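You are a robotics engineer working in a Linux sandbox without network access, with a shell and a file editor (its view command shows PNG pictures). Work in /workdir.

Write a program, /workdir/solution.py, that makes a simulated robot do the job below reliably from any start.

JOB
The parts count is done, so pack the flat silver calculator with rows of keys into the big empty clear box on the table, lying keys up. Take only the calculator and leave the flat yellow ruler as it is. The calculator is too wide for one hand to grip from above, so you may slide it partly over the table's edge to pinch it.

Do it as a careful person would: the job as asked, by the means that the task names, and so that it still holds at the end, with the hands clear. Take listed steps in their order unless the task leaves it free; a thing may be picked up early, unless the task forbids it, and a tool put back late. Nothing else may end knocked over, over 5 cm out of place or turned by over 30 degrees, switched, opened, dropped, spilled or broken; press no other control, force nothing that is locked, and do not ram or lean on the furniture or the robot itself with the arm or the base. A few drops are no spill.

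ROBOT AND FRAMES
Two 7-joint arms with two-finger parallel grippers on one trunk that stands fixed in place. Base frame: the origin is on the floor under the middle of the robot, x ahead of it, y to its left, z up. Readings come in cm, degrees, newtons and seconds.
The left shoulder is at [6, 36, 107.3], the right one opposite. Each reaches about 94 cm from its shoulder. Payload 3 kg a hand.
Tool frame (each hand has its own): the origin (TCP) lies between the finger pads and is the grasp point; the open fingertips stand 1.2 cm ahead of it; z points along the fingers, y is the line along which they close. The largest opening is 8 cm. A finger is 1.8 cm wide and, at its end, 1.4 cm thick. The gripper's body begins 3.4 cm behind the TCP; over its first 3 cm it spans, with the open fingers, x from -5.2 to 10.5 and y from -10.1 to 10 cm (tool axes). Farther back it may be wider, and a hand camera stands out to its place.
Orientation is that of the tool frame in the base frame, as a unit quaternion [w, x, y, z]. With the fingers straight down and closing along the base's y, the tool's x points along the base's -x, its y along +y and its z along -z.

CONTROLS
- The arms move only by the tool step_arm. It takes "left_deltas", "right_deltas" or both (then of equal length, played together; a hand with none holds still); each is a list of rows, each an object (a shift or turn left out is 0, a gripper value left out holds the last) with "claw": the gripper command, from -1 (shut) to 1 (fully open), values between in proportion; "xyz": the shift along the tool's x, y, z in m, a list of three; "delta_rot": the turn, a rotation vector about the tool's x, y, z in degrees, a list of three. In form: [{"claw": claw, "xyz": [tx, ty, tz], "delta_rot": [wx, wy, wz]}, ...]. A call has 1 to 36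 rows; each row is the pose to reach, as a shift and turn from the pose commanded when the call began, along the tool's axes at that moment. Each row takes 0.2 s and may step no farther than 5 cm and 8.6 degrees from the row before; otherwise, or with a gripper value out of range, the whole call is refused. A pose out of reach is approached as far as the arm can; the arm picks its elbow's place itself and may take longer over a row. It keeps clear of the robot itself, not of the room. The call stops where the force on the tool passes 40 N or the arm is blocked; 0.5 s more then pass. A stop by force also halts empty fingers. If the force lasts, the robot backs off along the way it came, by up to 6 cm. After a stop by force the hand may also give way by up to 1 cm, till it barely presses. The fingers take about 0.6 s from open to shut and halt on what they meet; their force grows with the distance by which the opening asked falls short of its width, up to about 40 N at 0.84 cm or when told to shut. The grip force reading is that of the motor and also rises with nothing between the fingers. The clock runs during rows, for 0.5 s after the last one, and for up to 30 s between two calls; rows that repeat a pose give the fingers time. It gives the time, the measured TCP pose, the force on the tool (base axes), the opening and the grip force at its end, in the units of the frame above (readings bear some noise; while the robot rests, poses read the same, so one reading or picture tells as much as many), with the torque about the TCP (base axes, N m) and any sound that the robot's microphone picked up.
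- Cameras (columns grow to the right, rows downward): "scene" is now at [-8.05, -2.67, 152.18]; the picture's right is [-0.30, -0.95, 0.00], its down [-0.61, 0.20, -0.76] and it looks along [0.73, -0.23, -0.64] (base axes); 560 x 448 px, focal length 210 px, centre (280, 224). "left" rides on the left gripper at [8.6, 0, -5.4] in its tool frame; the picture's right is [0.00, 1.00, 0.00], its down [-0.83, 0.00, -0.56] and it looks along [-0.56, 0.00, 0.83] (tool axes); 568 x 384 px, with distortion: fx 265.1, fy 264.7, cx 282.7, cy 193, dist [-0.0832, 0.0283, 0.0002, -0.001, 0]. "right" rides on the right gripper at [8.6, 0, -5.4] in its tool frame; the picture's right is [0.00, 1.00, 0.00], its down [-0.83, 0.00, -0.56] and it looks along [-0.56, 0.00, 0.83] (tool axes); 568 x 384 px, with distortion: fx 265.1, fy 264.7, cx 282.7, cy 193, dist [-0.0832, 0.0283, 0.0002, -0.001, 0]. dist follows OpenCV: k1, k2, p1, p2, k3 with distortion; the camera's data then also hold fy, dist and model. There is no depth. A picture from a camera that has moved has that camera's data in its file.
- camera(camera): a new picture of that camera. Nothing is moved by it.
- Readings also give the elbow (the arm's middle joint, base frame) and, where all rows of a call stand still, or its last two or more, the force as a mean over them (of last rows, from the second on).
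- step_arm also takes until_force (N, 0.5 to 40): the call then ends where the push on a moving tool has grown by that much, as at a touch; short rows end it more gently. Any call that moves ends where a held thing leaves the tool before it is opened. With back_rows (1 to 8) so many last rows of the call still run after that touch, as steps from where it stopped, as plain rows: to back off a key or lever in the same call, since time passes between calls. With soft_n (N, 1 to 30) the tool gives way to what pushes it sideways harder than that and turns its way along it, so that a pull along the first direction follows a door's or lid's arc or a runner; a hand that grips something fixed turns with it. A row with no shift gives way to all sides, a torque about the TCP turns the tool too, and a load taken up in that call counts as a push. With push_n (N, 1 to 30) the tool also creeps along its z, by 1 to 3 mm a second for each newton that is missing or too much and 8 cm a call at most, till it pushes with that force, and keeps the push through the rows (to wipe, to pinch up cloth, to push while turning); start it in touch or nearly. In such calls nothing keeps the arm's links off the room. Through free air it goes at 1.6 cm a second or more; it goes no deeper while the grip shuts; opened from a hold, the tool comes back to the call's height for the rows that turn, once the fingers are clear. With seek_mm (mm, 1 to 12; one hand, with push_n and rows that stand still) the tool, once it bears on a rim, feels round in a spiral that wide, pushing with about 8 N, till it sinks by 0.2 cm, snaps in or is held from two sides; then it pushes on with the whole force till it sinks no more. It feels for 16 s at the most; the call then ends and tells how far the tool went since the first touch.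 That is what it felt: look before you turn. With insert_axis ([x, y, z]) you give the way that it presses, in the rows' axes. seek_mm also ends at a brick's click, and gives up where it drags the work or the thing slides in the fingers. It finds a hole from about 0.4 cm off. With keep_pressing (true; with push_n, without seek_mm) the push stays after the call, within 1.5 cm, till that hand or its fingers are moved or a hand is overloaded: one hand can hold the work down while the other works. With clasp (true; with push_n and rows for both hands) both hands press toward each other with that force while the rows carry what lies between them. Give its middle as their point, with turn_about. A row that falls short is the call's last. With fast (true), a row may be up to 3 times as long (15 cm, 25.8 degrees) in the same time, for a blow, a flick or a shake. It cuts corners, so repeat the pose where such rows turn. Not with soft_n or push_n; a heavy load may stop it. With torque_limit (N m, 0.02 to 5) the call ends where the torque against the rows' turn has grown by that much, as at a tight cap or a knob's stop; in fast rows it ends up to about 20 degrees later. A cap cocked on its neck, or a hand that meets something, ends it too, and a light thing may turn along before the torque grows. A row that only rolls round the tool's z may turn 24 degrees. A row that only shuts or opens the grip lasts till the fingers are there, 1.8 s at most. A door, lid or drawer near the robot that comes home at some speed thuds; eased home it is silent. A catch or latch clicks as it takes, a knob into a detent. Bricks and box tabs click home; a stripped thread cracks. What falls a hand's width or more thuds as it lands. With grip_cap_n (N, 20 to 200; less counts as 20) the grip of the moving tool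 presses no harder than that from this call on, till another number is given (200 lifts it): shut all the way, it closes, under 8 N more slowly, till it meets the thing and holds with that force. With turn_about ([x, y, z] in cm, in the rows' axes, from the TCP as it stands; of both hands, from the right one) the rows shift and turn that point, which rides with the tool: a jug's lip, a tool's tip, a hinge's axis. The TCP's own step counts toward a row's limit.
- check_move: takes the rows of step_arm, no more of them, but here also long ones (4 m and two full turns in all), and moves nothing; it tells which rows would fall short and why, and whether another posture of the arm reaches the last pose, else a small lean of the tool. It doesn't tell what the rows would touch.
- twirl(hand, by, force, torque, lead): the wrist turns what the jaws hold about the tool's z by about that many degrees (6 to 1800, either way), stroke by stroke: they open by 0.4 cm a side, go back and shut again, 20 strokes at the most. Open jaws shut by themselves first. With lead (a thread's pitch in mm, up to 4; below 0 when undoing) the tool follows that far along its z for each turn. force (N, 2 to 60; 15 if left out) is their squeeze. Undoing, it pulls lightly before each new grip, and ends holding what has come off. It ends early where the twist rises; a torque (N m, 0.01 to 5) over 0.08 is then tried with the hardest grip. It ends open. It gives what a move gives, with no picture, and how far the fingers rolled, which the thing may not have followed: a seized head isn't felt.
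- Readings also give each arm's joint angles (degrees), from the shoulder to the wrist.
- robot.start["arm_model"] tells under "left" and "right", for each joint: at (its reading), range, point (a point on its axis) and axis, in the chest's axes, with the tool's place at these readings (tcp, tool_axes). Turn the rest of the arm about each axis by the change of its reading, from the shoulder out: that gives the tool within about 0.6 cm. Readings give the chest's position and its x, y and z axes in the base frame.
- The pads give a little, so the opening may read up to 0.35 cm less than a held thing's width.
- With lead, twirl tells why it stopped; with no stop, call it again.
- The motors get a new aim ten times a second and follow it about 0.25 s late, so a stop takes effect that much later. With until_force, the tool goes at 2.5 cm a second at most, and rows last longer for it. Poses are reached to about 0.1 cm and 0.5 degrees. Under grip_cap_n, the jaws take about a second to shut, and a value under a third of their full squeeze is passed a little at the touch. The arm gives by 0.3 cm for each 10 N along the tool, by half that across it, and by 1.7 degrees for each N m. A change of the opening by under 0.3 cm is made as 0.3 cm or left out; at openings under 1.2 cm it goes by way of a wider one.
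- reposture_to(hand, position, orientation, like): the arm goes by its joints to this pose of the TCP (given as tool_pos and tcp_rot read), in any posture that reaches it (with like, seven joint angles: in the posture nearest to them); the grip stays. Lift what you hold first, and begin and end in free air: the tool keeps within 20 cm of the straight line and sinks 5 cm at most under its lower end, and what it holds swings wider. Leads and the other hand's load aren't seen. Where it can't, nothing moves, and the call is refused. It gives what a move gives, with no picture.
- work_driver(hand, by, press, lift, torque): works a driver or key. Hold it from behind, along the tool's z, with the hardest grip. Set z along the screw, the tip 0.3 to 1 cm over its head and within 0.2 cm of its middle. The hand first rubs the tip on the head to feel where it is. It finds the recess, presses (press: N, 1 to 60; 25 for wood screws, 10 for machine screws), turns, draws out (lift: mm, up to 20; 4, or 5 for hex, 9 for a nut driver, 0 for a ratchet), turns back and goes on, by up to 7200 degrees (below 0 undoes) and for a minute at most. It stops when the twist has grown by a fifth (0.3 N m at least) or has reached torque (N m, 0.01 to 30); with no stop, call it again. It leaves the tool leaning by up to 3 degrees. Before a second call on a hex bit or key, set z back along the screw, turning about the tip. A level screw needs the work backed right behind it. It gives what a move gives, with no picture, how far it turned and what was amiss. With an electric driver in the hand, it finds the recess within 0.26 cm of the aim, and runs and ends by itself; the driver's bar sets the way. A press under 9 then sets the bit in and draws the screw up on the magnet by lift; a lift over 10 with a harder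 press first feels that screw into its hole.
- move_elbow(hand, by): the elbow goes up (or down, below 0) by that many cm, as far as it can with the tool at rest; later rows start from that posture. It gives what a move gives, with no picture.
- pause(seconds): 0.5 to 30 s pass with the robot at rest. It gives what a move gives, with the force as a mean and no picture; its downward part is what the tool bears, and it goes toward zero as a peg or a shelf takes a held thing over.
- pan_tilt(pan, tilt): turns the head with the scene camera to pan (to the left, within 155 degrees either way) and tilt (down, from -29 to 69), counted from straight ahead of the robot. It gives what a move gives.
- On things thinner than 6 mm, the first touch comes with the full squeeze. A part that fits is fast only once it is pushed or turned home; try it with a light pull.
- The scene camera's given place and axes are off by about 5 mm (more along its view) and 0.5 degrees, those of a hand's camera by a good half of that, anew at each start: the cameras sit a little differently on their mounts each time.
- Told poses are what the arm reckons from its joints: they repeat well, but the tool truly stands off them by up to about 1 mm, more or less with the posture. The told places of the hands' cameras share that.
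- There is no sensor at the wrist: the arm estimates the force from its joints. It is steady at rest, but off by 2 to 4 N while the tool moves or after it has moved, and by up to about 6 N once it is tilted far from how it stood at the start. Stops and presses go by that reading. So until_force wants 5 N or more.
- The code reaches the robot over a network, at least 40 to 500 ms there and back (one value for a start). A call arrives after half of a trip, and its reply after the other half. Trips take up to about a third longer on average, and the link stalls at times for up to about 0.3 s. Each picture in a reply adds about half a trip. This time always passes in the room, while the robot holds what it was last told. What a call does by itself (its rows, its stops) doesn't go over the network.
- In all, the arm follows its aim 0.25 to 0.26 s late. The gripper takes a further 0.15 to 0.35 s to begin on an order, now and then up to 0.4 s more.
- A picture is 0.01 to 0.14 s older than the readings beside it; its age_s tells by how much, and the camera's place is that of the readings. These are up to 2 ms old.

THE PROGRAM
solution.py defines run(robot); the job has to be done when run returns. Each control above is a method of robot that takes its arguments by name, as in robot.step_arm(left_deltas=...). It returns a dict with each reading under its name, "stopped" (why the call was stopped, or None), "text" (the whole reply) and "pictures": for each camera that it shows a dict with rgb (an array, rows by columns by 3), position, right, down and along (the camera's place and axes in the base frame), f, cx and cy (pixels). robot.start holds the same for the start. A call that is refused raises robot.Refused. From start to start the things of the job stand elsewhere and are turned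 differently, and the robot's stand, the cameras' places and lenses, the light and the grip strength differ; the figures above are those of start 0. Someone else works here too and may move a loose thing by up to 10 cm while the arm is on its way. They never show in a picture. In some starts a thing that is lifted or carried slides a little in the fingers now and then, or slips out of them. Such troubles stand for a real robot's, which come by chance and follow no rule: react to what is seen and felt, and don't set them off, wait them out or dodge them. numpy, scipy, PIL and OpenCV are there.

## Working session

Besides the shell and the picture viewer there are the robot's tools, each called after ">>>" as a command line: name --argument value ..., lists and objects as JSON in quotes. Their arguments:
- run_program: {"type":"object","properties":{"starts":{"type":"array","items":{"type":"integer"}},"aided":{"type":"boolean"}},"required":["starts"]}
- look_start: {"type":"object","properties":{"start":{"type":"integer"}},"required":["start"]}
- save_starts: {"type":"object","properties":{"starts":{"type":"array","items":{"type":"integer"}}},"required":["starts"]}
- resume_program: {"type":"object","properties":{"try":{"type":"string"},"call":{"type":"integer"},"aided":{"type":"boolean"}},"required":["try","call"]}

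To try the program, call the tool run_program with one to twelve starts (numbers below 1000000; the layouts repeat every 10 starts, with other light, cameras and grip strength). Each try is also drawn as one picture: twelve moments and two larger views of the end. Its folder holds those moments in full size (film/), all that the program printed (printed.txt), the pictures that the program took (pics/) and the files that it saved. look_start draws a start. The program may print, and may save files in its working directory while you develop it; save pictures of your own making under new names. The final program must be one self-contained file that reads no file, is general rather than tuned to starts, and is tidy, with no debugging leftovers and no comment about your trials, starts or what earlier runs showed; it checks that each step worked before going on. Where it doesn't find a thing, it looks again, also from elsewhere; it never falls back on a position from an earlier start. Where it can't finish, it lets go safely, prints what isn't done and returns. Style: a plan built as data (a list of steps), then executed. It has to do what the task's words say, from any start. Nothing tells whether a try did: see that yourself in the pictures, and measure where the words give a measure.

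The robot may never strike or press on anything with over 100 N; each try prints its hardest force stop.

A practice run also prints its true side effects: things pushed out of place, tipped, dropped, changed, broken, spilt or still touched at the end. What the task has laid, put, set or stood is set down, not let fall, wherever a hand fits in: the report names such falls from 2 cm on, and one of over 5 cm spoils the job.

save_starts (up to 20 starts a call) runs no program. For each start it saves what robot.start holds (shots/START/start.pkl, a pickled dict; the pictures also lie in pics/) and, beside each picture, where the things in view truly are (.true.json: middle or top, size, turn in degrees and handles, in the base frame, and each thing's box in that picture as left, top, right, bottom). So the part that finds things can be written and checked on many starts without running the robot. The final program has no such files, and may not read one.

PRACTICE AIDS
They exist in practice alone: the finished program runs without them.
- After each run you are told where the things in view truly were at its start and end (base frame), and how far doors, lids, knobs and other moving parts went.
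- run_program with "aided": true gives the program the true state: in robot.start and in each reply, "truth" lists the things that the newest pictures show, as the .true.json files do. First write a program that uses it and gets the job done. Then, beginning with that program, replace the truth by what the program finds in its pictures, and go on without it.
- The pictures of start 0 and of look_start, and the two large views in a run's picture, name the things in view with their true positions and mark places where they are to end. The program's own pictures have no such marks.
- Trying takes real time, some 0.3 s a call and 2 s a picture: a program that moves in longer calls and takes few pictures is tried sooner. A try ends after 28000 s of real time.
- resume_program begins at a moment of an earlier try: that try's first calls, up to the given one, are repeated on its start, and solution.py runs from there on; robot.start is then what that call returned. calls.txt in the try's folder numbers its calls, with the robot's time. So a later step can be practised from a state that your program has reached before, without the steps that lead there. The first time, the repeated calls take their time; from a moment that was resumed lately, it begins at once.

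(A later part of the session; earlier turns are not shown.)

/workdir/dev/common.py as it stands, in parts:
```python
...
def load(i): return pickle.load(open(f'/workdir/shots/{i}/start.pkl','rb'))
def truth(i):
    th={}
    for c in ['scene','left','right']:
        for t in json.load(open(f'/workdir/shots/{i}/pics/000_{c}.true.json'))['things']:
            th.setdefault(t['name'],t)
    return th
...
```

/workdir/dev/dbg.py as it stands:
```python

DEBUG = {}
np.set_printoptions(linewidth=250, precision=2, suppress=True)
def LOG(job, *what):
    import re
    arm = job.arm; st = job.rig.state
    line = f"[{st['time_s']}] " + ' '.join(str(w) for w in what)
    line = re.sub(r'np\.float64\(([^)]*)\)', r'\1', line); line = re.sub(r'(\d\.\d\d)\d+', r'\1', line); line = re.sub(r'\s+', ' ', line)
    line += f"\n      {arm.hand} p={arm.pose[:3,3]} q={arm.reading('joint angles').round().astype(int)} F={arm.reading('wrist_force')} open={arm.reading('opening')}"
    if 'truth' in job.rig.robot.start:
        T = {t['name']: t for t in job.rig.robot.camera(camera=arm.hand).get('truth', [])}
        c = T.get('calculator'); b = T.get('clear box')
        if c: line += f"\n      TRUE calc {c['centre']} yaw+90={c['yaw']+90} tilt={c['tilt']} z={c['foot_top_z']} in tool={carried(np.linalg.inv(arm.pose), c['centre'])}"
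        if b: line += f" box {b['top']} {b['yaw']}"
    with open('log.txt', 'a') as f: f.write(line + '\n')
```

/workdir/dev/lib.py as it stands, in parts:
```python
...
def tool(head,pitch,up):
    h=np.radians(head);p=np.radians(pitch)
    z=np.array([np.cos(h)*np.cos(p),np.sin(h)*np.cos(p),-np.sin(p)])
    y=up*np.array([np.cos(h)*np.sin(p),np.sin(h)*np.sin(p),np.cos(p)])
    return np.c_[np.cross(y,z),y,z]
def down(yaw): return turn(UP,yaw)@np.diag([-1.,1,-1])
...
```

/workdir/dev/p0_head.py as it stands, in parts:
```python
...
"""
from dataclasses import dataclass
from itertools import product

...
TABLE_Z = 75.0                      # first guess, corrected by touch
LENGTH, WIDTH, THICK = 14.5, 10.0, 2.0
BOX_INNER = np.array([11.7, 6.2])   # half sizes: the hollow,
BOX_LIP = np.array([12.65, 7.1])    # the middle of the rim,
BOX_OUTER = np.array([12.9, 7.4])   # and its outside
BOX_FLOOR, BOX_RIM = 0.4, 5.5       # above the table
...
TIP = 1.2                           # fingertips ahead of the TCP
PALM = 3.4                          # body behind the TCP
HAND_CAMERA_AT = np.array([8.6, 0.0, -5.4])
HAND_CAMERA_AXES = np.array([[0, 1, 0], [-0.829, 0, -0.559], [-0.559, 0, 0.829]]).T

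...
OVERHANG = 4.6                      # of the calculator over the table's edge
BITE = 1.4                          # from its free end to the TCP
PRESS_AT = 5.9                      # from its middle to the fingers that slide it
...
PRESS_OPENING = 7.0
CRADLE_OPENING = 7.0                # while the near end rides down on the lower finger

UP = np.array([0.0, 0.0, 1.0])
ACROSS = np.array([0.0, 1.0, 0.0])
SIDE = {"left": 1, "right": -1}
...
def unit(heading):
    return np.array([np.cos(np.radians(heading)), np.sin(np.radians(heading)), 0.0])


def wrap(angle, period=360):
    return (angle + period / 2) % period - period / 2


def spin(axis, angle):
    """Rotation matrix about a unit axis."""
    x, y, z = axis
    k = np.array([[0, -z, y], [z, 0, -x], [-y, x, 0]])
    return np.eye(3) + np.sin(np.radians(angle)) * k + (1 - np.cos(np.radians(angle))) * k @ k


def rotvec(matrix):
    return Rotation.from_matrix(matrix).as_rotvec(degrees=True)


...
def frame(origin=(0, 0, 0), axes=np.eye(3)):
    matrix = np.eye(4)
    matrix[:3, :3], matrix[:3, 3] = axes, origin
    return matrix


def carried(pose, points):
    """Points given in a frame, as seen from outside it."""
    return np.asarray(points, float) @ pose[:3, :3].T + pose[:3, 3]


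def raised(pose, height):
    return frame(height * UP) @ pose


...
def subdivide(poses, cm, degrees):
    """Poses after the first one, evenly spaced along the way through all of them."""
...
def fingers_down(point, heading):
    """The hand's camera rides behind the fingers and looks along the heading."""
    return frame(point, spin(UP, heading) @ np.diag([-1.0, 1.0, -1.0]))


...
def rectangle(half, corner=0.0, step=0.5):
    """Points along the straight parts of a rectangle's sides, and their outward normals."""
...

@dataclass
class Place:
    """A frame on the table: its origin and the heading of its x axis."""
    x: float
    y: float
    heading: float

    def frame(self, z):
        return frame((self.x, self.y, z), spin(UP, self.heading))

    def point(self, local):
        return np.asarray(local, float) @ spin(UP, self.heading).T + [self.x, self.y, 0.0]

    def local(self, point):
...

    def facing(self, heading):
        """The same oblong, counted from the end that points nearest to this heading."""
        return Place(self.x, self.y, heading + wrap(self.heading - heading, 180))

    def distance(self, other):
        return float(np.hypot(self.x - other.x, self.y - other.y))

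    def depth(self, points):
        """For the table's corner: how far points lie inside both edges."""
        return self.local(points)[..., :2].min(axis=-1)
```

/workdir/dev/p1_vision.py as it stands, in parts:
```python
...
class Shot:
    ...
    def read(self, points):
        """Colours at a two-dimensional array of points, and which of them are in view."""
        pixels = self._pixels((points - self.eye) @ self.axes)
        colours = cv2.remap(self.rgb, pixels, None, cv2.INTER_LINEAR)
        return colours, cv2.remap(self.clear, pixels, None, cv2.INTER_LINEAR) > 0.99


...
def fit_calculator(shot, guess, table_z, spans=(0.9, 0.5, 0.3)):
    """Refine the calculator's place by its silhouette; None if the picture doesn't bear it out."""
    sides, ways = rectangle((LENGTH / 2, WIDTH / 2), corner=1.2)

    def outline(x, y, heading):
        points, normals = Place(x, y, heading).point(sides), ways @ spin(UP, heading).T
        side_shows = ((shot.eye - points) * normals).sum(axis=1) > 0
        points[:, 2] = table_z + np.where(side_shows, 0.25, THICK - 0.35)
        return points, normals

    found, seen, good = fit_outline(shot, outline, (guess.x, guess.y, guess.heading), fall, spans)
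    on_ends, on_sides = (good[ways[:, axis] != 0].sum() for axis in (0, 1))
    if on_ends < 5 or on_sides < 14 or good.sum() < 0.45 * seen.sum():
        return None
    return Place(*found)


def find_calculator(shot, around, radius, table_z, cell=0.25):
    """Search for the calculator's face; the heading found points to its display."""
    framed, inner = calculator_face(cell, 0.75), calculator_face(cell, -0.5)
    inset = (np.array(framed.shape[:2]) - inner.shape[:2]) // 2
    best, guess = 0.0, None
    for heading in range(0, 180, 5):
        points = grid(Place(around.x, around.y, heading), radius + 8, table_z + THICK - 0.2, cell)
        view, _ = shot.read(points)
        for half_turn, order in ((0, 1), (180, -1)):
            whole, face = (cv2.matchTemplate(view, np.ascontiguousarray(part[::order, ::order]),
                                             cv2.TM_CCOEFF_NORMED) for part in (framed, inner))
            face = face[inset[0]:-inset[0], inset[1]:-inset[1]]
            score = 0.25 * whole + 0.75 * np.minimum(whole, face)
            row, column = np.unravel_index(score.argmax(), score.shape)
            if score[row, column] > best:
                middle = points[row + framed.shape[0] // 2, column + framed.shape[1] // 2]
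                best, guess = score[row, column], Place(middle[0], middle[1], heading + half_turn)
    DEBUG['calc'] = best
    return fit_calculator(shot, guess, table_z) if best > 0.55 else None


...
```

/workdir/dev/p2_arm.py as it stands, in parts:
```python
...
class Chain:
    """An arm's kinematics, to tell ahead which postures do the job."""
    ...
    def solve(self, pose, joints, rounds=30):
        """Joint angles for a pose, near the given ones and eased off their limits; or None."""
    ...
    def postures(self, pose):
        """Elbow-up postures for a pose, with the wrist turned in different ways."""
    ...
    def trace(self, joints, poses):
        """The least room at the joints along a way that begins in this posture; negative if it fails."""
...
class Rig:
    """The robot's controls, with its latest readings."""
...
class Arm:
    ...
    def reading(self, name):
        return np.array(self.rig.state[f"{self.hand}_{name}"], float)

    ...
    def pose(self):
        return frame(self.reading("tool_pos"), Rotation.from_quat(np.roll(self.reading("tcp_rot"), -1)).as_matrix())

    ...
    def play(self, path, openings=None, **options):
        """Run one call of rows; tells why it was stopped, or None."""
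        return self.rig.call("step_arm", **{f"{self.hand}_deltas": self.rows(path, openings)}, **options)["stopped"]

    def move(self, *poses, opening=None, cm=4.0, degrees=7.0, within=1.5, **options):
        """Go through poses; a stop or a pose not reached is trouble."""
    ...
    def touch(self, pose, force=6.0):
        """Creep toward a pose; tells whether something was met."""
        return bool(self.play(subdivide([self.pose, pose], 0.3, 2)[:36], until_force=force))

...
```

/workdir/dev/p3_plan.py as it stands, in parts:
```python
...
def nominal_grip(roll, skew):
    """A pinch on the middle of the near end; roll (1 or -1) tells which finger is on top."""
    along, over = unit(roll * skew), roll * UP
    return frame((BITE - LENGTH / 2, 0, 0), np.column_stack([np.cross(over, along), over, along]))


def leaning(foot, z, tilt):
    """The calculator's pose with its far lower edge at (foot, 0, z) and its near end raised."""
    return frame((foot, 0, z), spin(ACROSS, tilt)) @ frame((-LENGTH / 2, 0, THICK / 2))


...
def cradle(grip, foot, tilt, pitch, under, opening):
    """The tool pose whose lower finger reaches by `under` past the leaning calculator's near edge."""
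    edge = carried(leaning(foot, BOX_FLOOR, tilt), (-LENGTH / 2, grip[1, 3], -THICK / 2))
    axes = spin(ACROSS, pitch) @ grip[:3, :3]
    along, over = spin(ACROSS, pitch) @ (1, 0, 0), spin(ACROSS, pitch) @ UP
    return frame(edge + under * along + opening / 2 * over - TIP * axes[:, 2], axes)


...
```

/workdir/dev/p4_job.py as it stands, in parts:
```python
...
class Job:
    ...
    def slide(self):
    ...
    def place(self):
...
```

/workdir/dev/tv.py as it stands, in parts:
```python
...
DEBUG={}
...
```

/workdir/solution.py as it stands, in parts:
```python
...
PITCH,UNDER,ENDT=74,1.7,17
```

View /workdir/runs/007_start2/film.png

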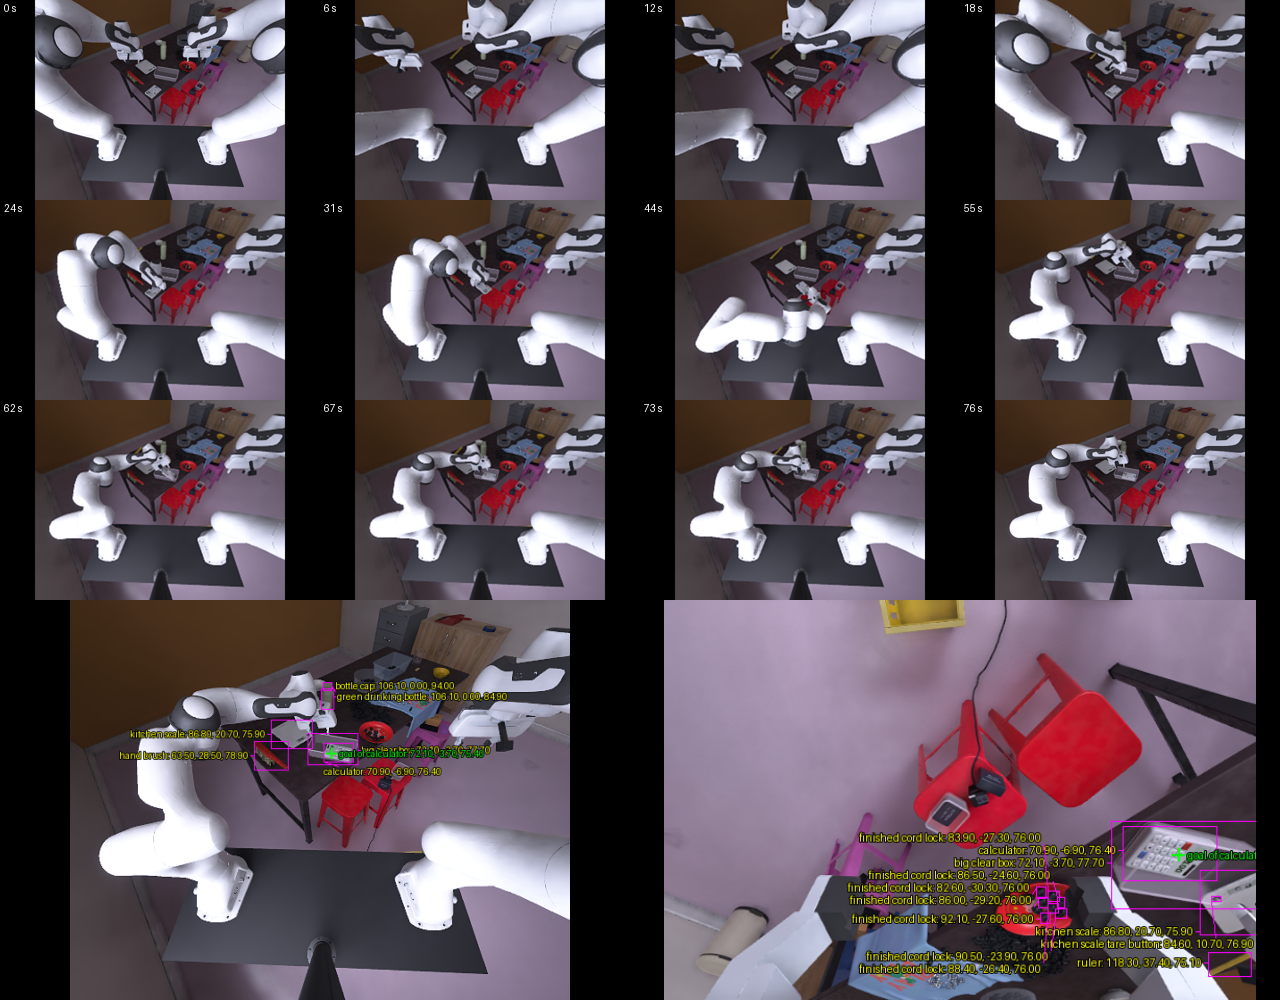

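```bash
cd /workdir/dev; cat > e5.py <<'EOF'
def run(robot):
    rig=Rig(robot); arm=rig.arms['left']; base=Place(72.1,-3.7,-104).frame(75); back=np.linalg.inv(base)
    grip=nominal_grip(1,0)
    def show(tag):
        T={t['name']:t for t in robot.camera(camera='left')['truth']}; c=T['calculator']
        m=carried(back,c['centre']); a=np.radians(c['tilt']); tool=back@arm.pose
        foot=m[0]+7.25*np.cos(a)-np.sin(a); tip=carried(tool,(0,-arm.reading('opening')/2,TIP))
        e=m+np.array([-7.25*np.cos(a)-np.sin(a),0,7.25*np.sin(a)-np.cos(a)])
        with open('log.txt','a') as f: print(tag,'tilt',c['tilt'],'mid',m,'foot %.1f'%foot,'tip',tip,'under %.1f'%((tip-e)@tool[:3,2]),'off %.1f'%((e-tip)@tool[:3,1]),'corner',carried(tool,(0,-10.1,-3.4))[[0,2]],'box',T['clear box']['top'][:2],'F',arm.reading('wrist_force'),file=f)
    t0=48; foot=lambda t: 11.7-1.0*np.sin(np.radians(t))
    stand=leaning(foot(t0)-0.8,BOX_FLOOR,t0)@grip
    arm.move(base@raised(stand,7),cm=1)
    arm.move(base@raised(stand,1.5),cm=1); arm.touch(base@raised(stand,-0.6),5); show('stood')
    for o in (3,4.5,6,8):
        arm.play([arm.pose]*3,np.linspace(arm.reading('opening'),o,4)[1:]); show('open')
    t1=t0-14; end=ENDT
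    for s0,s1 in zip(np.linspace(0,1,9),np.linspace(0,1,9)[1:]):
        st=arm.play([base@cradle(grip,foot(t1+s*(end-t1)),t1+s*(end-t1),t0+s*(PITCH-t0),2.2+min(1,1.5*s)*(UNDER-2.2),8) for s in np.linspace(s0,s1,3)[1:]],until_force=8); show(f'low {st}')
    for k in range(4):
        arm.move(base@frame((-0.3,0,0))@back@arm.pose,cm=0.2); show('back')
    arm.move(arm.pose@frame((0,0,-7)),cm=1); show('away')
EOF
(cat p0_head.py p1_vision.py p2_arm.py p3_plan.py dbg.py e5.py; echo "PITCH,UNDER,ENDT=60,1.2,15") > ../solution.py
```

```text
(no output)
```

>>> resume_program --try "runs/006_start2" --call 35 --aided true

```text
start 2: the program ran to its end; ended at 82 s after 38 calls; force stops 0; side effects: none; picture: runs/008_start2/film.png
truly, at the start (base frame, cm): calculator middle [49.6, 9.2, 76.0], turned 51.0 degrees; clear box top [72.1, -3.7, 75.4], turned 76.0 degrees; ruler middle [118.3, 37.4, 75.1], turned 159.0 degrees; hand brush middle [63.5, 28.5, 78.9], turned 45.0 degrees; finished cord lock middle [82.6, -30.3, 76.0], turned 114.0 degrees; finished cord lock middle [83.9, -27.3, 76.0], turned 143.0 degrees; kitchen scale middle [86.8, 20.7, 75.9], turned -45.0 degrees; big clear box middle [72.1, -3.7, 77.7], turned 76.0 degrees; kitchen scale tare button middle [84.6, 10.7, 76.9], slid to -0.0 (shut 0.0, open 0.2); cord lock button middle [84.5, -32.2, 76.0], slid to -0.0 (shut 0.0, open 0.4); finished cord lock middle [84.4, -33.0, 76.0], turned 171.0 degrees; cord lock button middle [85.8, -25.0, 76.0], slid to -0.0 (shut 0.0, open 0.4); finished cord lock middle [86.0, -29.2, 76.0], turned 120.0 degrees; finished cord lock middle [86.5, -24.6, 76.0], turned -63.0 degrees; finished cord lock middle [88.4, -26.4, 76.0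], turned 131.0 degrees; cord lock button middle [89.0, -25.9, 76.0], slid to -0.0 (shut 0.0, open 0.4)
truly, at the end (base frame, cm): calculator middle [70.6, -8.4, 76.4], turned -14.0 degrees; clear box top [72.0, -4.1, 75.4], turned 76.0 degrees; ruler middle [118.3, 37.4, 75.1], turned 159.0 degrees; big clear box middle [72.0, -4.1, 77.7], turned 76.0 degrees; kitchen scale tare button middle [84.6, 10.7, 76.9], slid to -0.0 (shut 0.0, open 0.2); kitchen scale middle [86.8, 20.7, 75.9], turned -45.0 degrees; finished cord lock middle [86.5, -24.6, 76.0], turned -63.0 degrees; finished cord lock middle [83.9, -27.3, 76.0], turned 143.0 degrees; finished cord lock middle [90.5, -23.9, 76.0], turned 57.0 degrees; hand brush middle [63.5, 28.5, 78.9], turned 45.0 degrees; finished cord lock middle [88.4, -26.4, 76.0], turned 131.0 degrees; green drinking bottle middle [106.1, 0.0, 84.9], turned -45.0 degrees; finished cord lock middle [82.6, -30.3, 76.0], turned 114.0 degrees; bottle cap middle [106.1, 0.0, 94.0], turned -45.0 degrees; finished cord lock middle [86.0, -29.2, 76.0], turned 120.0 degrees; red plate middle [88.4, -29.6, 76.1], turned -45.0 degrees
truly, parts that move: kitchen scale tare button slides from 0 (shut) to 2 (open) mm: -0 at the start, -0 to -0 on the way, -0 at the end; cord lock button slides from 0 (shut) to 4 (open) mm: -0 at the start, -0 to -0 on the way, -0 at the end
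```

```bash
cd /workdir; cat runs/008_start2/log.txt
```

```text
stood tilt 45 mid [ 6.26 -0.3   6.2 ] foot 10.7 tip [2.27 0.02 8.71] under 2.7 off -0.1 corner [-7.6   5.97] box [72.1, -3.7] F [ 0.8 -0.8 -2. ]
open tilt 42 mid [ 6.26 -0.3   6.  ] foot 11.0 tip [1.85 0.02 8.29] under 2.5 off -0.0 corner [-7.6   5.96] box [72.1, -3.7] F [-0.8  0.6 -0.6]
open tilt 39 mid [ 5.94 -0.27  5.7 ] foot 10.9 tip [1.32 0.02 7.77] under 2.4 off -0.1 corner [-7.6   5.92] box [72.1, -3.7] F [-0.8  0.5 -1. ]
open tilt 36 mid [ 5.75 -0.32  5.4 ] foot 11.0 tip [0.77 0.02 7.33] under 2.1 off -0.1 corner [-7.58  5.99] box [72.1, -3.7] F [ 0.   0.9 -0.7]
open tilt 31 mid [ 5.43 -0.29  5.  ] foot 11.1 tip [-0.02  0.03  6.63] under 1.8 off -0.1 corner [-7.63  6.01] box [72.1, -3.7] F [-0.3  1.2 -1.7]
low None tilt 31 mid [ 5.53 -0.27  5.  ] foot 11.2 tip [ 0.2  -0.01  6.53] under 1.9 off -0.2 corner [-7.42  6.02] box [72.1, -3.7] F [ 1.8  0.1 -1.2]
low None tilt 29 mid [ 5.34 -0.32  4.8 ] foot 11.2 tip [-0.39 -0.12  6.04] under 1.8 off 0.0 corner [-8.03  5.79] box [72.1, -3.7] F [ 1.  -1.3 -2.1]
low None tilt 27 mid [ 5.31 -0.22  4.5 ] foot 11.3 tip [-0.65  0.1   5.67] under 1.6 off -0.0 corner [-8.29  5.58] box [72.1, -3.7] F [0.7 2.9 0. ]
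low None tilt 24 mid [ 5.24 -0.34  4.3 ] foot 11.5 tip [-1.07 -0.04  5.24] under 1.3 off 0.1 corner [-8.71  5.38] box [72.1, -3.8] F [ 0.8  1.4 -1. ]
low None tilt 21 mid [ 5.14 -0.37  4.  ] foot 11.6 tip [-1.36 -0.02  4.78] under 1.1 off -0.0 corner [-9.    5.11] box [72.1, -3.8] F [-0.1  0.1  0.3]
low None tilt 19 mid [ 5.02 -0.29  3.6 ] foot 11.5 tip [-1.7   0.02  4.31] under 0.8 off -0.0 corner [-9.31  4.91] box [72.1, -3.9] F [-0.9  0.3 -0.6]
low None tilt 15 mid [ 5.12 -0.27  3.3 ] foot 11.9 tip [-1.79  0.01  3.73] under 0.6 off -0.0 corner [-9.4   4.43] box [72.1, -4.0] F [ 1.7 -0.2 -1.1]
low None tilt 12 mid [ 5.14 -0.37  2.9 ] foot 12.0 tip [-1.96 -0.01  3.05] under 0.4 off 0.0 corner [-9.54  3.99] box [72.0, -4.1] F [ 0.8  1.3 -0.8]
back tilt 11 mid [ 5.12 -0.27  2.7 ] foot 12.0 tip [-2.23 -0.01  3.1 ] under -0.0 off 0.0 corner [-9.81  4.04] box [72.0, -4.1] F [ 0.1 -0.2 -0.9]
back tilt 0 mid [ 4.92 -0.32  1.4 ] foot 12.2 tip [-2.56  0.04  3.14] under -2.5 off -1.2 corner [-10.14   4.08] box [72.0, -4.1] F [ 0.  -1.   0.8]
back tilt 0 mid [ 4.92 -0.32  1.4 ] foot 12.2 tip [-2.82  0.05  3.14] under -2.6 off -0.9 corner [-10.4    4.08] box [72.0, -4.1] F [ 1.2 -0.6  1.6]
back tilt 0 mid [ 4.92 -0.32  1.4 ] foot 12.2 tip [-3.09  0.01  3.1 ] under -2.7 off -0.7 corner [-10.67   4.04] box [72.0, -4.1] F [-0.5  0.  -0.7]
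away tilt 0 mid [ 4.92 -0.32  1.4 ] foot 12.2 tip [-6.67  0.01  9.22] under -9.8 off -0.6 corner [-14.25  10.16] box [72.0, -4.1] F [ 0.8 -0.6 -1. ]
```

```bash
cd /workdir; ls runs/006_start2/pics | grep png | tr '\n' ' '; cat dev/mont.py; cat runs/006_start2/log.txt | cut -c1-260 | head -30
```

```text
000_left.png 000_right.png 000_scene.png 004_right.png 005_right.png 006_right.png 012_left.png 013_left.png 017_left.png 018_left.png 024_left.png 025_left.png 030_left.png 032_left.png 035_left.png 036_left.png 038_left.png 039_left.png 042_left.png 043_left.png 046_left.png 047_left.png 050_left.png 051_left.png 053_left.png 054_left.png 056_left.png 057_left.png 059_left.png 061_left.png 063_left.png 064_left.png 066_left.png 067_left.png 069_left.png 072_left.png import sys,glob,cv2,numpy as np
# mont.py out cols scale files...
out,cols,sc=sys.argv[1],int(sys.argv[2]),float(sys.argv[3])
ims=[]
for f in sys.argv[4:]:
    im=cv2.imread(f); im=cv2.resize(im,None,fx=sc,fy=sc,interpolation=cv2.INTER_AREA if sc<1 else cv2.INTER_CUBIC)
    cv2.putText(im,'/'.join(f.split('/')[-3::2])[-28:],(3,12),0,0.4,(0,255,255)); ims.append(im)
H=max(i.shape[0] for i in ims);W=max(i.shape[1] for i in ims)
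ims=[np.pad(i,((0,H-i.shape[0]),(0,W-i.shape[1]),(0,0))) for i in ims]
while len(ims)%cols: ims.append(np.zeros_like(ims[0]))
cv2.imwrite(out,np.vstack([np.hstack(ims[i:i+cols]) for i in range(0,len(ims),cols)]))
[5.7] survey Place(x=49.85, y=9.30, heading=141.32) Place(x=72.20, y=-3.87, heading=76.00) Place(x=39.48, y=10.64, heading=-45.17)
      right p=[ 59.37   3.02 118.52] q=[  19    3   22  108  -35   44 -120] F=[-1.5 -0.7  1.5] open=8.0
      TRUE calc [49.6, 9.2, 76.0] yaw+90=141.0 tilt=0 z=[75.0, 77.0] in tool=[-33.44  -6.03  28.05] box [72.1, -3.7, 75.4] 76.0
[5.7] method Method(hand='left', grip=array([[ 0. , 0. , 1. , -5.85], [ 1. , 0. , 0. , 0. ], [ 0. , 1. , 0. , 0. ], [ 0. , 0. , 0. , 1. ]]), pitch=66, goal=Place(x=54.76, y=-0.95, heading=44.82), box_heading=-103.99, posture=array([120.36, 70.98, -69.23, 98.64
      right p=[ 59.37   3.02 118.52] q=[  19    3   22  108  -35   44 -120] F=[-1.5 -0.7  1.5] open=8.0
      TRUE calc [49.6, 9.2, 76.0] yaw+90=141.0 tilt=0 z=[75.0, 77.0] in tool=[-33.44  -6.03  28.05] box [72.1, -3.7, 75.4] 76.0
[20.2] hover Place(x=49.67, y=9.63, heading=322.47)
      left p=[54.53  5.53 86.2 ] q=[ 18  23  14 122  -9  36   0] F=[ 0.2  0.9 -0.8] open=6.99
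      TRUE calc [49.6, 9.2, 76.0] yaw+90=141.0 tilt=0 z=[75.0, 77.0] in tool=[ 6.15 -0.18 10.2 ] box [72.1, -3.7, 75.4] 76.0
[24.0] touch 74.36 Place(x=50.08, y=9.45, heading=319.21)
      left p=[54.43  5.57 77.56] q=[ 20  34  11 121 -14  27   3] F=[-0.2  0.5  1. ] open=6.99
      TRUE calc [49.7, 9.2, 76.0] yaw+90=141.0 tilt=0 z=[75.0, 77.0] in tool=[ 5.96 -0.11  1.56] box [72.1, -3.7, 75.4] 76.0
[33.7] slid Place(x=54.30, y=-0.45, heading=401.84) Place(x=54.76, y=-0.95, heading=404.82)
      left p=[56.05  0.31 97.65] q=[ 42  17  -7 111   2  52  79] F=[-0.4  0.3 -0.5] open=6.99
      TRUE calc [54.4, -0.9, 76.0] yaw+90=222.0 tilt=0 z=[75.0, 77.0] in tool=[ 2.18  0.38 21.63] box [72.1, -3.7, 75.4] 76.0
[44.3] pinched
      left p=[49.96 -4.39 75.69] q=[ 99  78 -44  91 -37  71  49] F=[-1.7 -0.9 11.3] open=1.95
      TRUE calc [54.4, -0.9, 76.3] yaw+90=222.0 tilt=6 z=[74.6, 78.0] in tool=[-0.36  0.54  5.64] box [72.1, -3.7, 75.4] 76.0
[48.7] lifted
      left p=[54.11 -0.61 93.55] q=[ 85  27 -43 116 -30  46  20] F=[-0.8 -0.9 -0.7] open=1.91
      TRUE calc [57.2, 1.7, 89.4] yaw+90=222.0 tilt=48 z=[83.3, 95.5] in tool=[-0.37  0.33  5.64] box [72.1, -3.7, 75.4] 76.0
[55.4] hover None
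      left p=[72.48 -2.86 93.3 ] q=[ -21   80   77   74  -38   58 -157] F=[ 0.7  0.9 -1. ] open=1.91
      TRUE calc [71.2, -6.7, 89.3] yaw+90=77.0 tilt=45 z=[83.4, 95.1] in tool=[-0.32  0.31  5.67] box [72.1, -3.7, 75.4] 76.0
[59.8] stood True -0.00
      left p=[72.5  -2.8  85.16] q=[ -19   85   72   72  -38   55 -162] F=[0.2 0.9 0.1] open=1.93
      TRUE calc [71.1, -6.7, 81.2] yaw+90=76.0 tilt=45 z=[75.4, 87.0] in tool=[-0.38  0.39  5.71] box [72.1, -3.7, 75.4] 76.0
[61.6] lower 5 None
      left p=[71.96 -4.69 86.81] q=[ -17   84   72   72  -39   54 -159] F=[ 0.8  0.3 -0.8] open=6.99
      TRUE calc [70.9, -7.4, 81.0] yaw+90=76.0 tilt=42 z=[75.4, 86.6] in tool=[-0.39 -1.69  6.26] box [72.1, -3.7, 75.4] 76.0
```

```bash
cd /workdir; P=runs/006_start2/pics; python3 dev/mont.py dev/m.png 2 1 $P/024_left.png $P/030_left.png $P/035_left.png $P/038_left.png $P/042_left.png $P/046_left.png
```

```text
(no output)
```

View /workdir/dev/m.png

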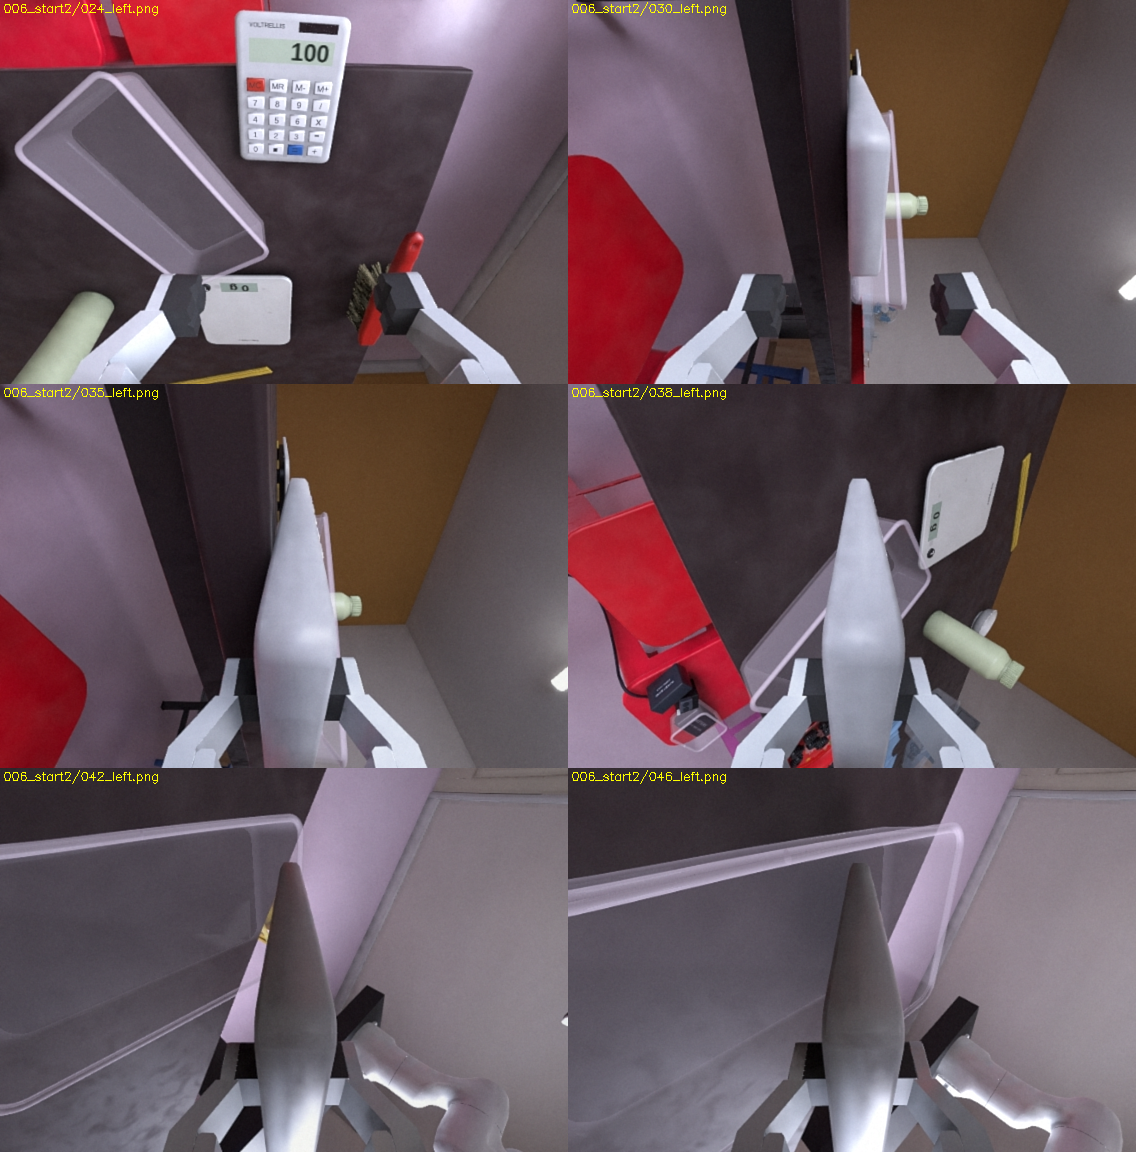

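```bash
cd /workdir/dev; python3 - <<'EOF'
import re
s=open('p0_head.py').read()
s=s.replace("from dataclasses import dataclass\n","from dataclasses import dataclass, replace\n")
s=s.replace("LENGTH, WIDTH, THICK = 14.5, 10.0, 2.0\n","LENGTH, WIDTH, THICK = 14.5, 10.0, 1.6\nSLOPE = 0.058                       # the calculator thickens toward its display\n")
s=s.replace("BITE = 1.4 ","BITE = 2.2 ")
s=s.replace("CRADLE_OPENING = 7.0                # while the near end rides down on the lower finger\n","")
s=s.replace("PALM = 3.4                          # body behind the TCP\n","PALM = 3.4                          # body behind the TCP\nWIDE_OPEN = 8.0\n")
s=s.replace("""    def facing(self, heading):
        \"\"\"The same oblong, counted from the end that points nearest to this heading.\"\"\"
        return Place(self.x, self.y, heading + wrap(self.heading - heading, 180))
""","""    def moved(self, x, y, heading):
        return replace(self, x=x, y=y, heading=heading)

    def reversed(self):
        \"\"\"The same oblong, counted from its other end.\"\"\"
        return replace(self, heading=self.heading + 180)

    def facing(self, heading):
        return self if abs(wrap(self.heading - heading)) <= 90 else self.reversed()
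""")
s+='''

@dataclass
class Wedge(Place):
    """The calculator: its frame has the origin under its middle and x along its length."""
    slope: float = SLOPE

    def top(self, x):
        return THICK + self.slope * x

    def reversed(self):
        return Wedge(self.x, self.y, self.heading + 180, -self.slope)
'''
open('p0_head.py','w').write(s)
s=open('p1_vision.py').read()
s=s.replace("np.where(side_shows, 0.25, THICK - 0.35)","np.where(side_shows, 0.25, guess.top(sides[:, 0]) - 0.25)")
s=s.replace("""        return None
    return Place(*found)


def find_calculator""","""        return None
    return guess.moved(*found)


def find_calculator""")
s=s.replace("table_z + THICK - 0.2, cell","table_z + THICK, cell").replace("Place(middle[0], middle[1], heading + half_turn)","Wedge(middle[0], middle[1], heading + half_turn)")
open('p1_vision.py','w').write(s)
EOF
cat > p3_plan.py <<'EOF'

# ---------------------------------------------------------------- planning
#
# From the slide on, the calculator's x axis points away from the hand that
# pinches it. A grip is the tool's pose in the calculator's frame. The way into
# the box is laid out in the box's frame: x toward its far wall, z from the table.

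def nominal_grip(calculator, roll):
    """A pinch on the middle of the near end; roll (1 or -1) tells which finger is on top."""
    x = BITE - LENGTH / 2
    axes = np.column_stack([roll * ACROSS, roll * UP, unit(0)])
    return frame((x, 0, calculator.top(x) / 2), spin(ACROSS, -np.degrees(calculator.slope) / 2) @ axes)


def leaning(foot, z, tilt):
    """The calculator's pose with its far lower edge at (foot, 0, z) and its near end raised."""
    return frame((foot, 0, z), spin(ACROSS, tilt)) @ frame((-LENGTH / 2, 0, 0))


RIM_POINTS = np.vstack([rectangle(half)[0] for half in (BOX_INNER, BOX_OUTER)]) + BOX_RIM * UP


def clears_rim(tool, opening, margin=0.6):
    """Whether the hand's body, its camera and its fingers keep off the box's rim."""
    gap = opening / 2
    blocks = [((-5.2, -10.1, -14), (5.2, 10.1, -PALM)), ((0, -4, -14), (10.5, 4, -PALM)),
              ((-1, gap, -PALM), (1, gap + 2.6, TIP))]
    local = carried(np.linalg.inv(tool), RIM_POINTS)
    local[:, 1] = np.abs(local[:, 1])
    low, high = np.array(blocks).transpose(1, 0, 2)[:, :, None]
    return np.linalg.norm(np.maximum(np.maximum(low - local, local - high), 0), axis=2).min() >= margin


@dataclass
class Lowering:
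    """How the calculator goes into the box, as tool poses in the box's frame."""
    hover: np.ndarray
    stand: np.ndarray
    way_down: list
    away: np.ndarray
    end_tilt: float  # at which its near edge leaves the finger


def plan_lowering(grip, pitch, short):
    """Stand the far end on the floor, `short` of the far wall, then let the near end down.

    The wall keeps the far end from skidding. With the jaws open the near edge
    rests on the lower finger, which sinks as deep as the rim allows and then
    draws back from under it.
    """
    roll = np.sign(grip[2, 1])

    def against_wall(tilt, gap=0.0):
        return leaning(BOX_INNER[0] - short - gap - 0.85 * np.sin(np.radians(tilt)), BOX_FLOOR, tilt)

    def cradle(tilt, lean, under):
        """The lower finger, pitched by `lean`, reaches by `under` past the near edge."""
        edge = frame(carried(against_wall(tilt), (-LENGTH / 2, 0, 0)), spin(ACROSS, lean))
        return edge @ frame((under - TIP, 0, WIDE_OPEN / 2), np.column_stack([roll * ACROSS, roll * UP, unit(0)]))

    overlap = carried(grip, (0, 0, TIP))[0] + LENGTH / 2
    tilt = next((tilt for tilt in range(44, 64, 2) if clears_rim(raised(against_wall(tilt, 0.7) @ grip, -0.3), THICK)), None)
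    if tilt is None:
        return None
    stand, resting = against_wall(tilt, 0.7) @ grip, tilt - 14
    for end_tilt in range(12, resting + 1):
        way_down = [cradle(resting + share * (end_tilt + 4 - resting), tilt + share * (pitch - tilt),
                           1.2 + (1 - share) * max(overlap - 2.0, 0)) for share in np.linspace(0, 1, 9)[1:]]
        way_down += [cradle(end_tilt, pitch, under) for under in (0.4, -0.8)]
        if all(clears_rim(pose, WIDE_OPEN) for pose in way_down):
            away = raised(way_down[-1], 6) @ frame((0, 0, -2))
            return Lowering(raised(stand, BOX_RIM + 2), stand, way_down, away, end_tilt)
    return None


def edge_place(table, edge, along):
    """Where the calculator overhangs the table's right (0) or left (1) edge, heading inward."""
    local = (along, LENGTH / 2 - OVERHANG, 0) if edge == 0 else (LENGTH / 2 - OVERHANG, along, 0)
    return Place(*table.point(local)[:2], table.heading + (90 if edge == 0 else 0))


def press_pose(calculator, table_z):
    """Both fingertips on top of the calculator, across its far end."""
    return fingers_down(calculator.point((PRESS_AT, 0, table_z + calculator.top(PRESS_AT) + TIP)), calculator.heading)


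def slide_places(first, last, detour, early_turn, count=16):
    """The calculator's places on a curved slide; early_turn tells how much of the turn comes first."""
    ends = np.array([[first.x, first.y], [last.x, last.y]])
    places = []
    for share in np.linspace(0, 1, count + 1):
        x, y = ends[0] + share * (ends[1] - ends[0]) + 4 * share * (1 - share) * np.asarray(detour)
        turned = np.interp(share, (0, 0.5, 1), (0, early_turn, 1))
        places.append(first.moved(x, y, first.heading + turned * wrap(last.heading - first.heading)))
    return places


class SlidePlanner:
    """Rates slides by their length, by the table left under the calculator and by the room to other things."""
    BODY = rectangle((LENGTH / 2, WIDTH / 2), corner=0.3, step=1.5)[0]
    HAND = np.vstack([rectangle((4.5, 10.2), step=1.5)[0] + (PRESS_AT + 0.5, 0, 0),
                      rectangle((3.0, 2.5), step=1.5)[0] + (PRESS_AT - 7.5, 0, 0)])
    FINGERS = np.array([(PRESS_AT, WIDTH / 2, 0), (PRESS_AT, -WIDTH / 2, 0)])

    def __init__(self, table, low, tall):
        self.table = table
        self.low, self.tall = (cKDTree(np.vstack([points, [(1e3, 1e3)]])) for points in (low, tall))

    def cost(self, places):
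        def swept(points):
            return np.array([place.point(points) for place in places])

        def room(tree, points):
            return tree.query(swept(points)[..., :2], distance_upper_bound=4)[0].min(axis=1)

        lacks = [(room(self.low, self.BODY), 2.0), (room(self.tall, self.HAND), 2.5),
                 (self.table.depth(swept(self.FINGERS)).min(axis=1), 2.0),
                 (self.table.depth(swept([(0, 0, 0)]))[:, 0], LENGTH / 2 - OVERHANG - 0.1)]
        risk = sum(np.maximum(wanted - found, 0) ** 2 for found, wanted in lacks)
        way = sum(a.distance(b) + abs(b.heading - a.heading) / 12 for a, b in zip(places, places[1:]))
        DEBUG['lacks'] = [round(f.min(), 1) for f, w in lacks], round(way, 1)
        return 0.25 * way + 4 * risk.max() + 12 * risk.mean()

    def best(self, calculator, goal):
        """The cost and the places of the cheapest slide; either end of the calculator may be pressed."""
        detours = [self.table.point(way) - self.table.point((0, 0, 0))
                   for way in ((0, 0, 0), (3, 0, 0), (0, 3, 0), (-3, 0, 0), (0, -3, 0), (3, 3, 0), (6, 0, 0), (0, 6, 0))]
        slides = [slide_places(first, goal, detour[:2], early)
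                  for first in (calculator, calculator.reversed()) if abs(wrap(goal.heading - first.heading)) < 140
                  for detour, early in product(detours, (0.15, 0.5, 0.85))]
        return min(((self.cost(slide), slide) for slide in slides), key=lambda rated: rated[0])


def approach_poses(pinch):
    """Beside the table: looking down at the calculator, then level with it and short of its end."""
    ready = pinch @ frame((0, 0, -7))
    return [raised(ready, 18) @ frame(axes=spin((1, 0, 0), 35 * np.sign(pinch[2, 1]))), ready]


def lift_poses(calculator, grip, table_z, tilt=44):
    """Off the table, tilted up about the far edge till the hand's body is over the top, then up."""
    stages = [(1.5, 0), (1.8, tilt / 3), (2.1, 2 * tilt / 3), (2.5, tilt), (BOX_RIM + 2.4, tilt)]
    return [calculator.frame(table_z) @ leaning(LENGTH / 2, z, angle) @ grip for z, angle in stages]


# The finger's last pitch and the gap left to the far wall, from the gentlest to the one that needs least reach.
LOWERINGS = ((58, 0), (52, 0), (46, 0), (46, 3), (44, 6))


@dataclass
class Method:
    """Which hand pinches how, at which place on the table's edge, and from which end it enters the box."""
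    hand: str
    roll: int
    goal: Place
    box_heading: float
    posture: np.ndarray
    cost: float


def choose_method(arms, calculator, box, table, planner, table_z):
    """The cheapest way that one arm can follow from the pinch to the release; None if there is none."""
    slides = []
    for edge in (0, 1):
        rated = [planner.best(calculator, edge_place(table, edge, along)) for along in (9, 12, 15, 18, 22, 26)]
        slides += sorted(rated, key=lambda slide: slide[0])[:2]
    best = None
    for (pitch, short), roll in product(LOWERINGS, (1, -1)):
        grip = nominal_grip(calculator, roll)
        lowering = plan_lowering(grip, pitch, short)
        for (hand, arm), entry, (slide_cost, places) in product(arms.items(), (box, box.reversed()), slides):
            goal, heading = places[-1], wrap(entry.heading)
            cost = slide_cost + lowering.end_tilt + 4 * short + abs(heading - wrap(goal.heading)) / 30
            if abs(heading) > 125 or (best and cost > best.cost):
                continue
            pinch = goal.frame(table_z) @ grip
            above, ready = approach_poses(pinch)
            inside = [entry.frame(table_z) @ pose for pose in (lowering.hover, lowering.stand, lowering.way_down[-2], lowering.away)]
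            for posture in arm.chain.postures(above):
                room = arm.chain.trace(posture, [ready, pinch, *lift_poses(goal, grip, table_z), *inside])
                total = cost + max(22 - room, 0) ** 2 / 16
                if room > 2 and (best is None or total < best.cost):
                    best = Method(hand, roll, goal, heading, posture, total)
                    DEBUG['lowering'] = pitch, short, room
    return best
EOF
cat > tp.py <<'EOF'
import sys,time
from tv import *
exec(open('p2_arm.py').read()+open('p3_plan.py').read())
np.set_printoptions(linewidth=200,precision=1,suppress=True)
CORN={0:(49.7,7),1:(42.7,7),2:(39.2,10.5),3:(46.3,10.5),4:(46.3,17.6),5:(42.7,7),6:(49.7,14),7:(46.3,10.5),8:(46.3,3.5),9:(39.2,10.5)}
class A: pass
if __name__=='__main__':
  for pitch,short in LOWERINGS:
    t0=time.time(); g=nominal_grip(Wedge(0,0,0),1); l=plan_lowering(g,pitch,short)
    if l is None: print(pitch,short,None); continue
    c=l.stand@np.linalg.inv(g)
    print(pitch,short,'end',l.end_tilt,'foot',carried(c,(7.25,0,0)),'tilt',rotvec(c[:3,:3]),'tip',carried(l.way_down[-2],(0,-4,1.2)),'corner',carried(l.way_down[-1],(0,-10.1,-3.4)),'%.1fs'%(time.time()-t0))
  s=load(0); arms={}
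  for h in SIDE: arms[h]=A(); arms[h].chain=Chain(s,h)
  for i in range(10):
    th=truth(i); t0=time.time()
    c=Wedge(*th['calculator']['centre'][:2],th['calculator']['yaw']+90); b=Place(*th['clear box']['top'][:2],th['clear box']['yaw']); tb=Place(*CORN[i],-45)
    br=Place(*th['hand brush']['centre'][:2],45).point(rectangle((14.2,1.8))[0])[:,:2] if 'hand brush' in th else np.zeros((0,2))
    pl=SlidePlanner(tb,np.vstack([br,b.point(rectangle(BOX_OUTER)[0])[:,:2]]),br)
    m=choose_method(arms,c,b,tb,pl,75)
    if m is None: print(i,None); continue
    o=pl.best(c,m.goal); pl.cost(o[1])
    print(i,m.hand,'roll',m.roll,np.array(DEBUG['lowering']),tb.local([m.goal.x,m.goal.y,0])[:2],m.box_heading,m.posture.round(),'cost %.1f slide %.1f turn %.0f'%(m.cost,o[0],o[1][-1].heading-o[1][0].heading),np.array(DEBUG['lacks'][0]),DEBUG['lacks'][1],'%.1fs'%(time.time()-t0))
EOF
cat tv.py; python3 tp.py
```

```text
import sys,glob,time,re
from common import *
DEBUG={}
exec(open('p0_head.py').read()+open('p1_vision.py').read())
def check(p,th,name,hand=True,table=False):
    sh=Shot(p,8 if hand else None); o=name; t0=time.time()
    c=find_calculator(sh,Place(66,3,0),32,75); t=th['calculator']
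    o+=' calc %.2f '%DEBUG['calc']+('None' if c is None else '%.2f %.2f %.1f'%(c.x-t['centre'][0],c.y-t['centre'][1],wrap(c.heading-t['yaw']-90)))
    DEBUG['boxfit']=None
    b=find_box(sh,Place(75,0,0),28,75); t=th['clear box']
    o+=' | box %.2f %s '%(DEBUG['box'],DEBUG['boxfit'] and tuple(map(int,DEBUG['boxfit'])))+('None' if b is None else '%.2f %.2f %.1f'%(b.x-t['top'][0],b.y-t['top'][1],wrap(b.heading-t['yaw'],180)))
    if c and table:
        k=find_table(sh,c,75); o+=' | table %s '%np.array(DEBUG.get('tablefit')).ravel()+('None' if k is None else '%.2f %.2f %.1f'%(k.x,k.y,k.heading))
    print(o,'%.1fs'%(time.time()-t0))
if __name__=='__main__':
    for d in sys.argv[1:]:
        if d.isdigit():
            for cam in('left','right','scene'): check(load(int(d))['pictures'][cam],truth(int(d)),d+cam,cam!='scene')
        else:
            i=int(d.rstrip('/').split('start')[-1])%10
            for f in sorted(glob.glob(d+'/pics/*.png'))[3:]: check(loadpic(f),truth(i),f[-14:],'scene' not in f,True)
58 0 end 13 foot [10.4  0.   0.4] tilt [ 0. 44.  0.] tip [-2.4  0.   3.3] corner [-10.7   0.    5. ] 0.0s
52 0 end 17 foot [10.4  0.   0.4] tilt [ 0. 44.  0.] tip [-2.2  0.   4.3] corner [-10.5   0.    5.1] 0.0s
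46 0 end 20 foot [10.4  0.   0.4] tilt [ 0. 44.  0.] tip [-1.9  0.   5.1] corner [-10.4   0.    5. ] 0.0s
46 3 end 29 foot [7.4 0.  0.4] tilt [ 0. 48.  0.] tip [-4.1  0.   7.1] corner [-12.5   0.    7.1] 0.0s
44 6 end 24 foot [4.3 0.  0.4] tilt [ 0. 52.  0.] tip [-7.6  0.   6. ] corner [-16.    0.    5.7] 0.0s
0 right roll 1 [58.   0.  24.6] [26.   2.7] 45.0 [  4.  12.  13. 131. 123.  27. -55.] cost 34.4 slide 21.4 turn 78 [0.3 1.5 2.8 2.7] 14.5 1.1s
1 right roll 1 [58.   0.  18.2] [26.   2.7] 88.0 [  2.   3.  16. 143. 130.  29. -60.] cost 48.0 slide 32.6 turn -40 [2.  0.3 5.5 2.2] 19.3 2.5s
2 left roll -1 [58.   0.   3.1] [ 2.6 12. ] -104.0 [  3. -22.   9. 171. 123.  37. -57.] cost 96.0 slide 58.6 turn -6 [0.2 0.  2.1 2.6] 14.8 8.5s
3 left roll -1 [58.   0.  12.7] [2.7 9. ] -93.0 [ -0. -12.  13. 161. 126.  36. -58.] cost 61.3 slide 41.2 turn -3 [1.7 0.2 1.6 2.7] 12.9 3.6s
4 None
5 right roll 1 [58.   0.  18.3] [26.   2.7] 51.0 [  2.   3.  16. 143. 130.  29. -60.] cost 39.0 slide 24.9 turn 81 [1.7 0.5 2.3 2.7] 15.1 1.1s
6 right roll 1 [58.   0.   4.6] [18.   2.6] 65.0 [ 23.  12.   9. 129. 149.  19. -69.] cost 35.5 slide 3.0 turn -27 [inf inf 8.6 2.6] 12.2 5.9s
7 left roll 1 [58.   0.  29.3] [15.   2.6] -32.0 [ 40.  32.  21. 102. -65.  83.  47.] cost 74.7 slide 59.1 turn -36 [ 1.1  0.2 -0.   1.9] 14.3 2.6s
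8 left roll 1 [58.   0.  19.7] [9.  2.7] -26.0 [ 44.  33.  22. 101. -63.  87.  49.] cost 18.3 slide 2.6 turn 65 [inf inf 4.  2.7] 10.5 1.3s
9 None
```

```bash
cd /workdir/dev; cat > tq.py <<'EOF'
from tp import *
s=load(0); ch={h:Chain(s,h) for h in SIDE}
print(ch['right'].low,ch['right'].high)
for i,hand,edge,along in((9,'right',0,13),(4,'right',0,18),(2,'right',0,15)):
  th=truth(i); tb=Place(*CORN[i],-45); b=Place(*th['clear box']['top'][:2],th['clear box']['yaw'])
  e=edge_place(tb,edge,along); goal=Wedge(e.x,e.y,e.heading)
  for roll in(1,-1):
    grip=nominal_grip(goal,roll); low=plan_lowering(grip,52,0); pinch=goal.frame(75)@grip; above,ready=approach_poses(pinch)
    way=[ready,pinch,*lift_poses(goal,grip,75)]+[b.frame(75)@p for p in(low.hover,low.stand,low.way_down[-2],low.away)]
    c=ch[hand]
    for q in c.postures(above):
        print(i,roll,'start',q.round()); prev=above
        for k,p in enumerate(way):
            for r in subdivide([prev,p],10,20):
                q=c.solve(r,q,15) if q is not None else None
            prev=p
            if k in(0,1,6,7,8,9,10) or q is None: print('    ',k,None if q is None else q.round())
            if q is None: break
EOF
python3 tq.py
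```

```text
[-164.  -99. -164.   30. -164.  -33. -209.] [164.  99. 164. 174. 164. 179. 119.]
9 -1 start [ -36.  -61.   92.  157.  149.   47. -188.]
     0 None
4 1 start [ -43.   45.   73.  131. -155.   20. -160.]
     0 None
4 1 start [ 35.  11.   2. 130. 159.  19. -75.]
     0 None
4 -1 start [ 114.   39.  -75.  136.  143.   37. -207.]
     0 None
4 -1 start [ -45.   50.   74.  131. -152.   22.   13.]
     0 None
4 -1 start [ 19.  12.  17. 129. 162.  18.  99.]
     0 None
2 1 start [  2.  -4.  37. 150. 163.  24. -76.]
     0 None
2 -1 start [ -39.  -58.   91.  157.  147.   49. -192.]
     0 None
```

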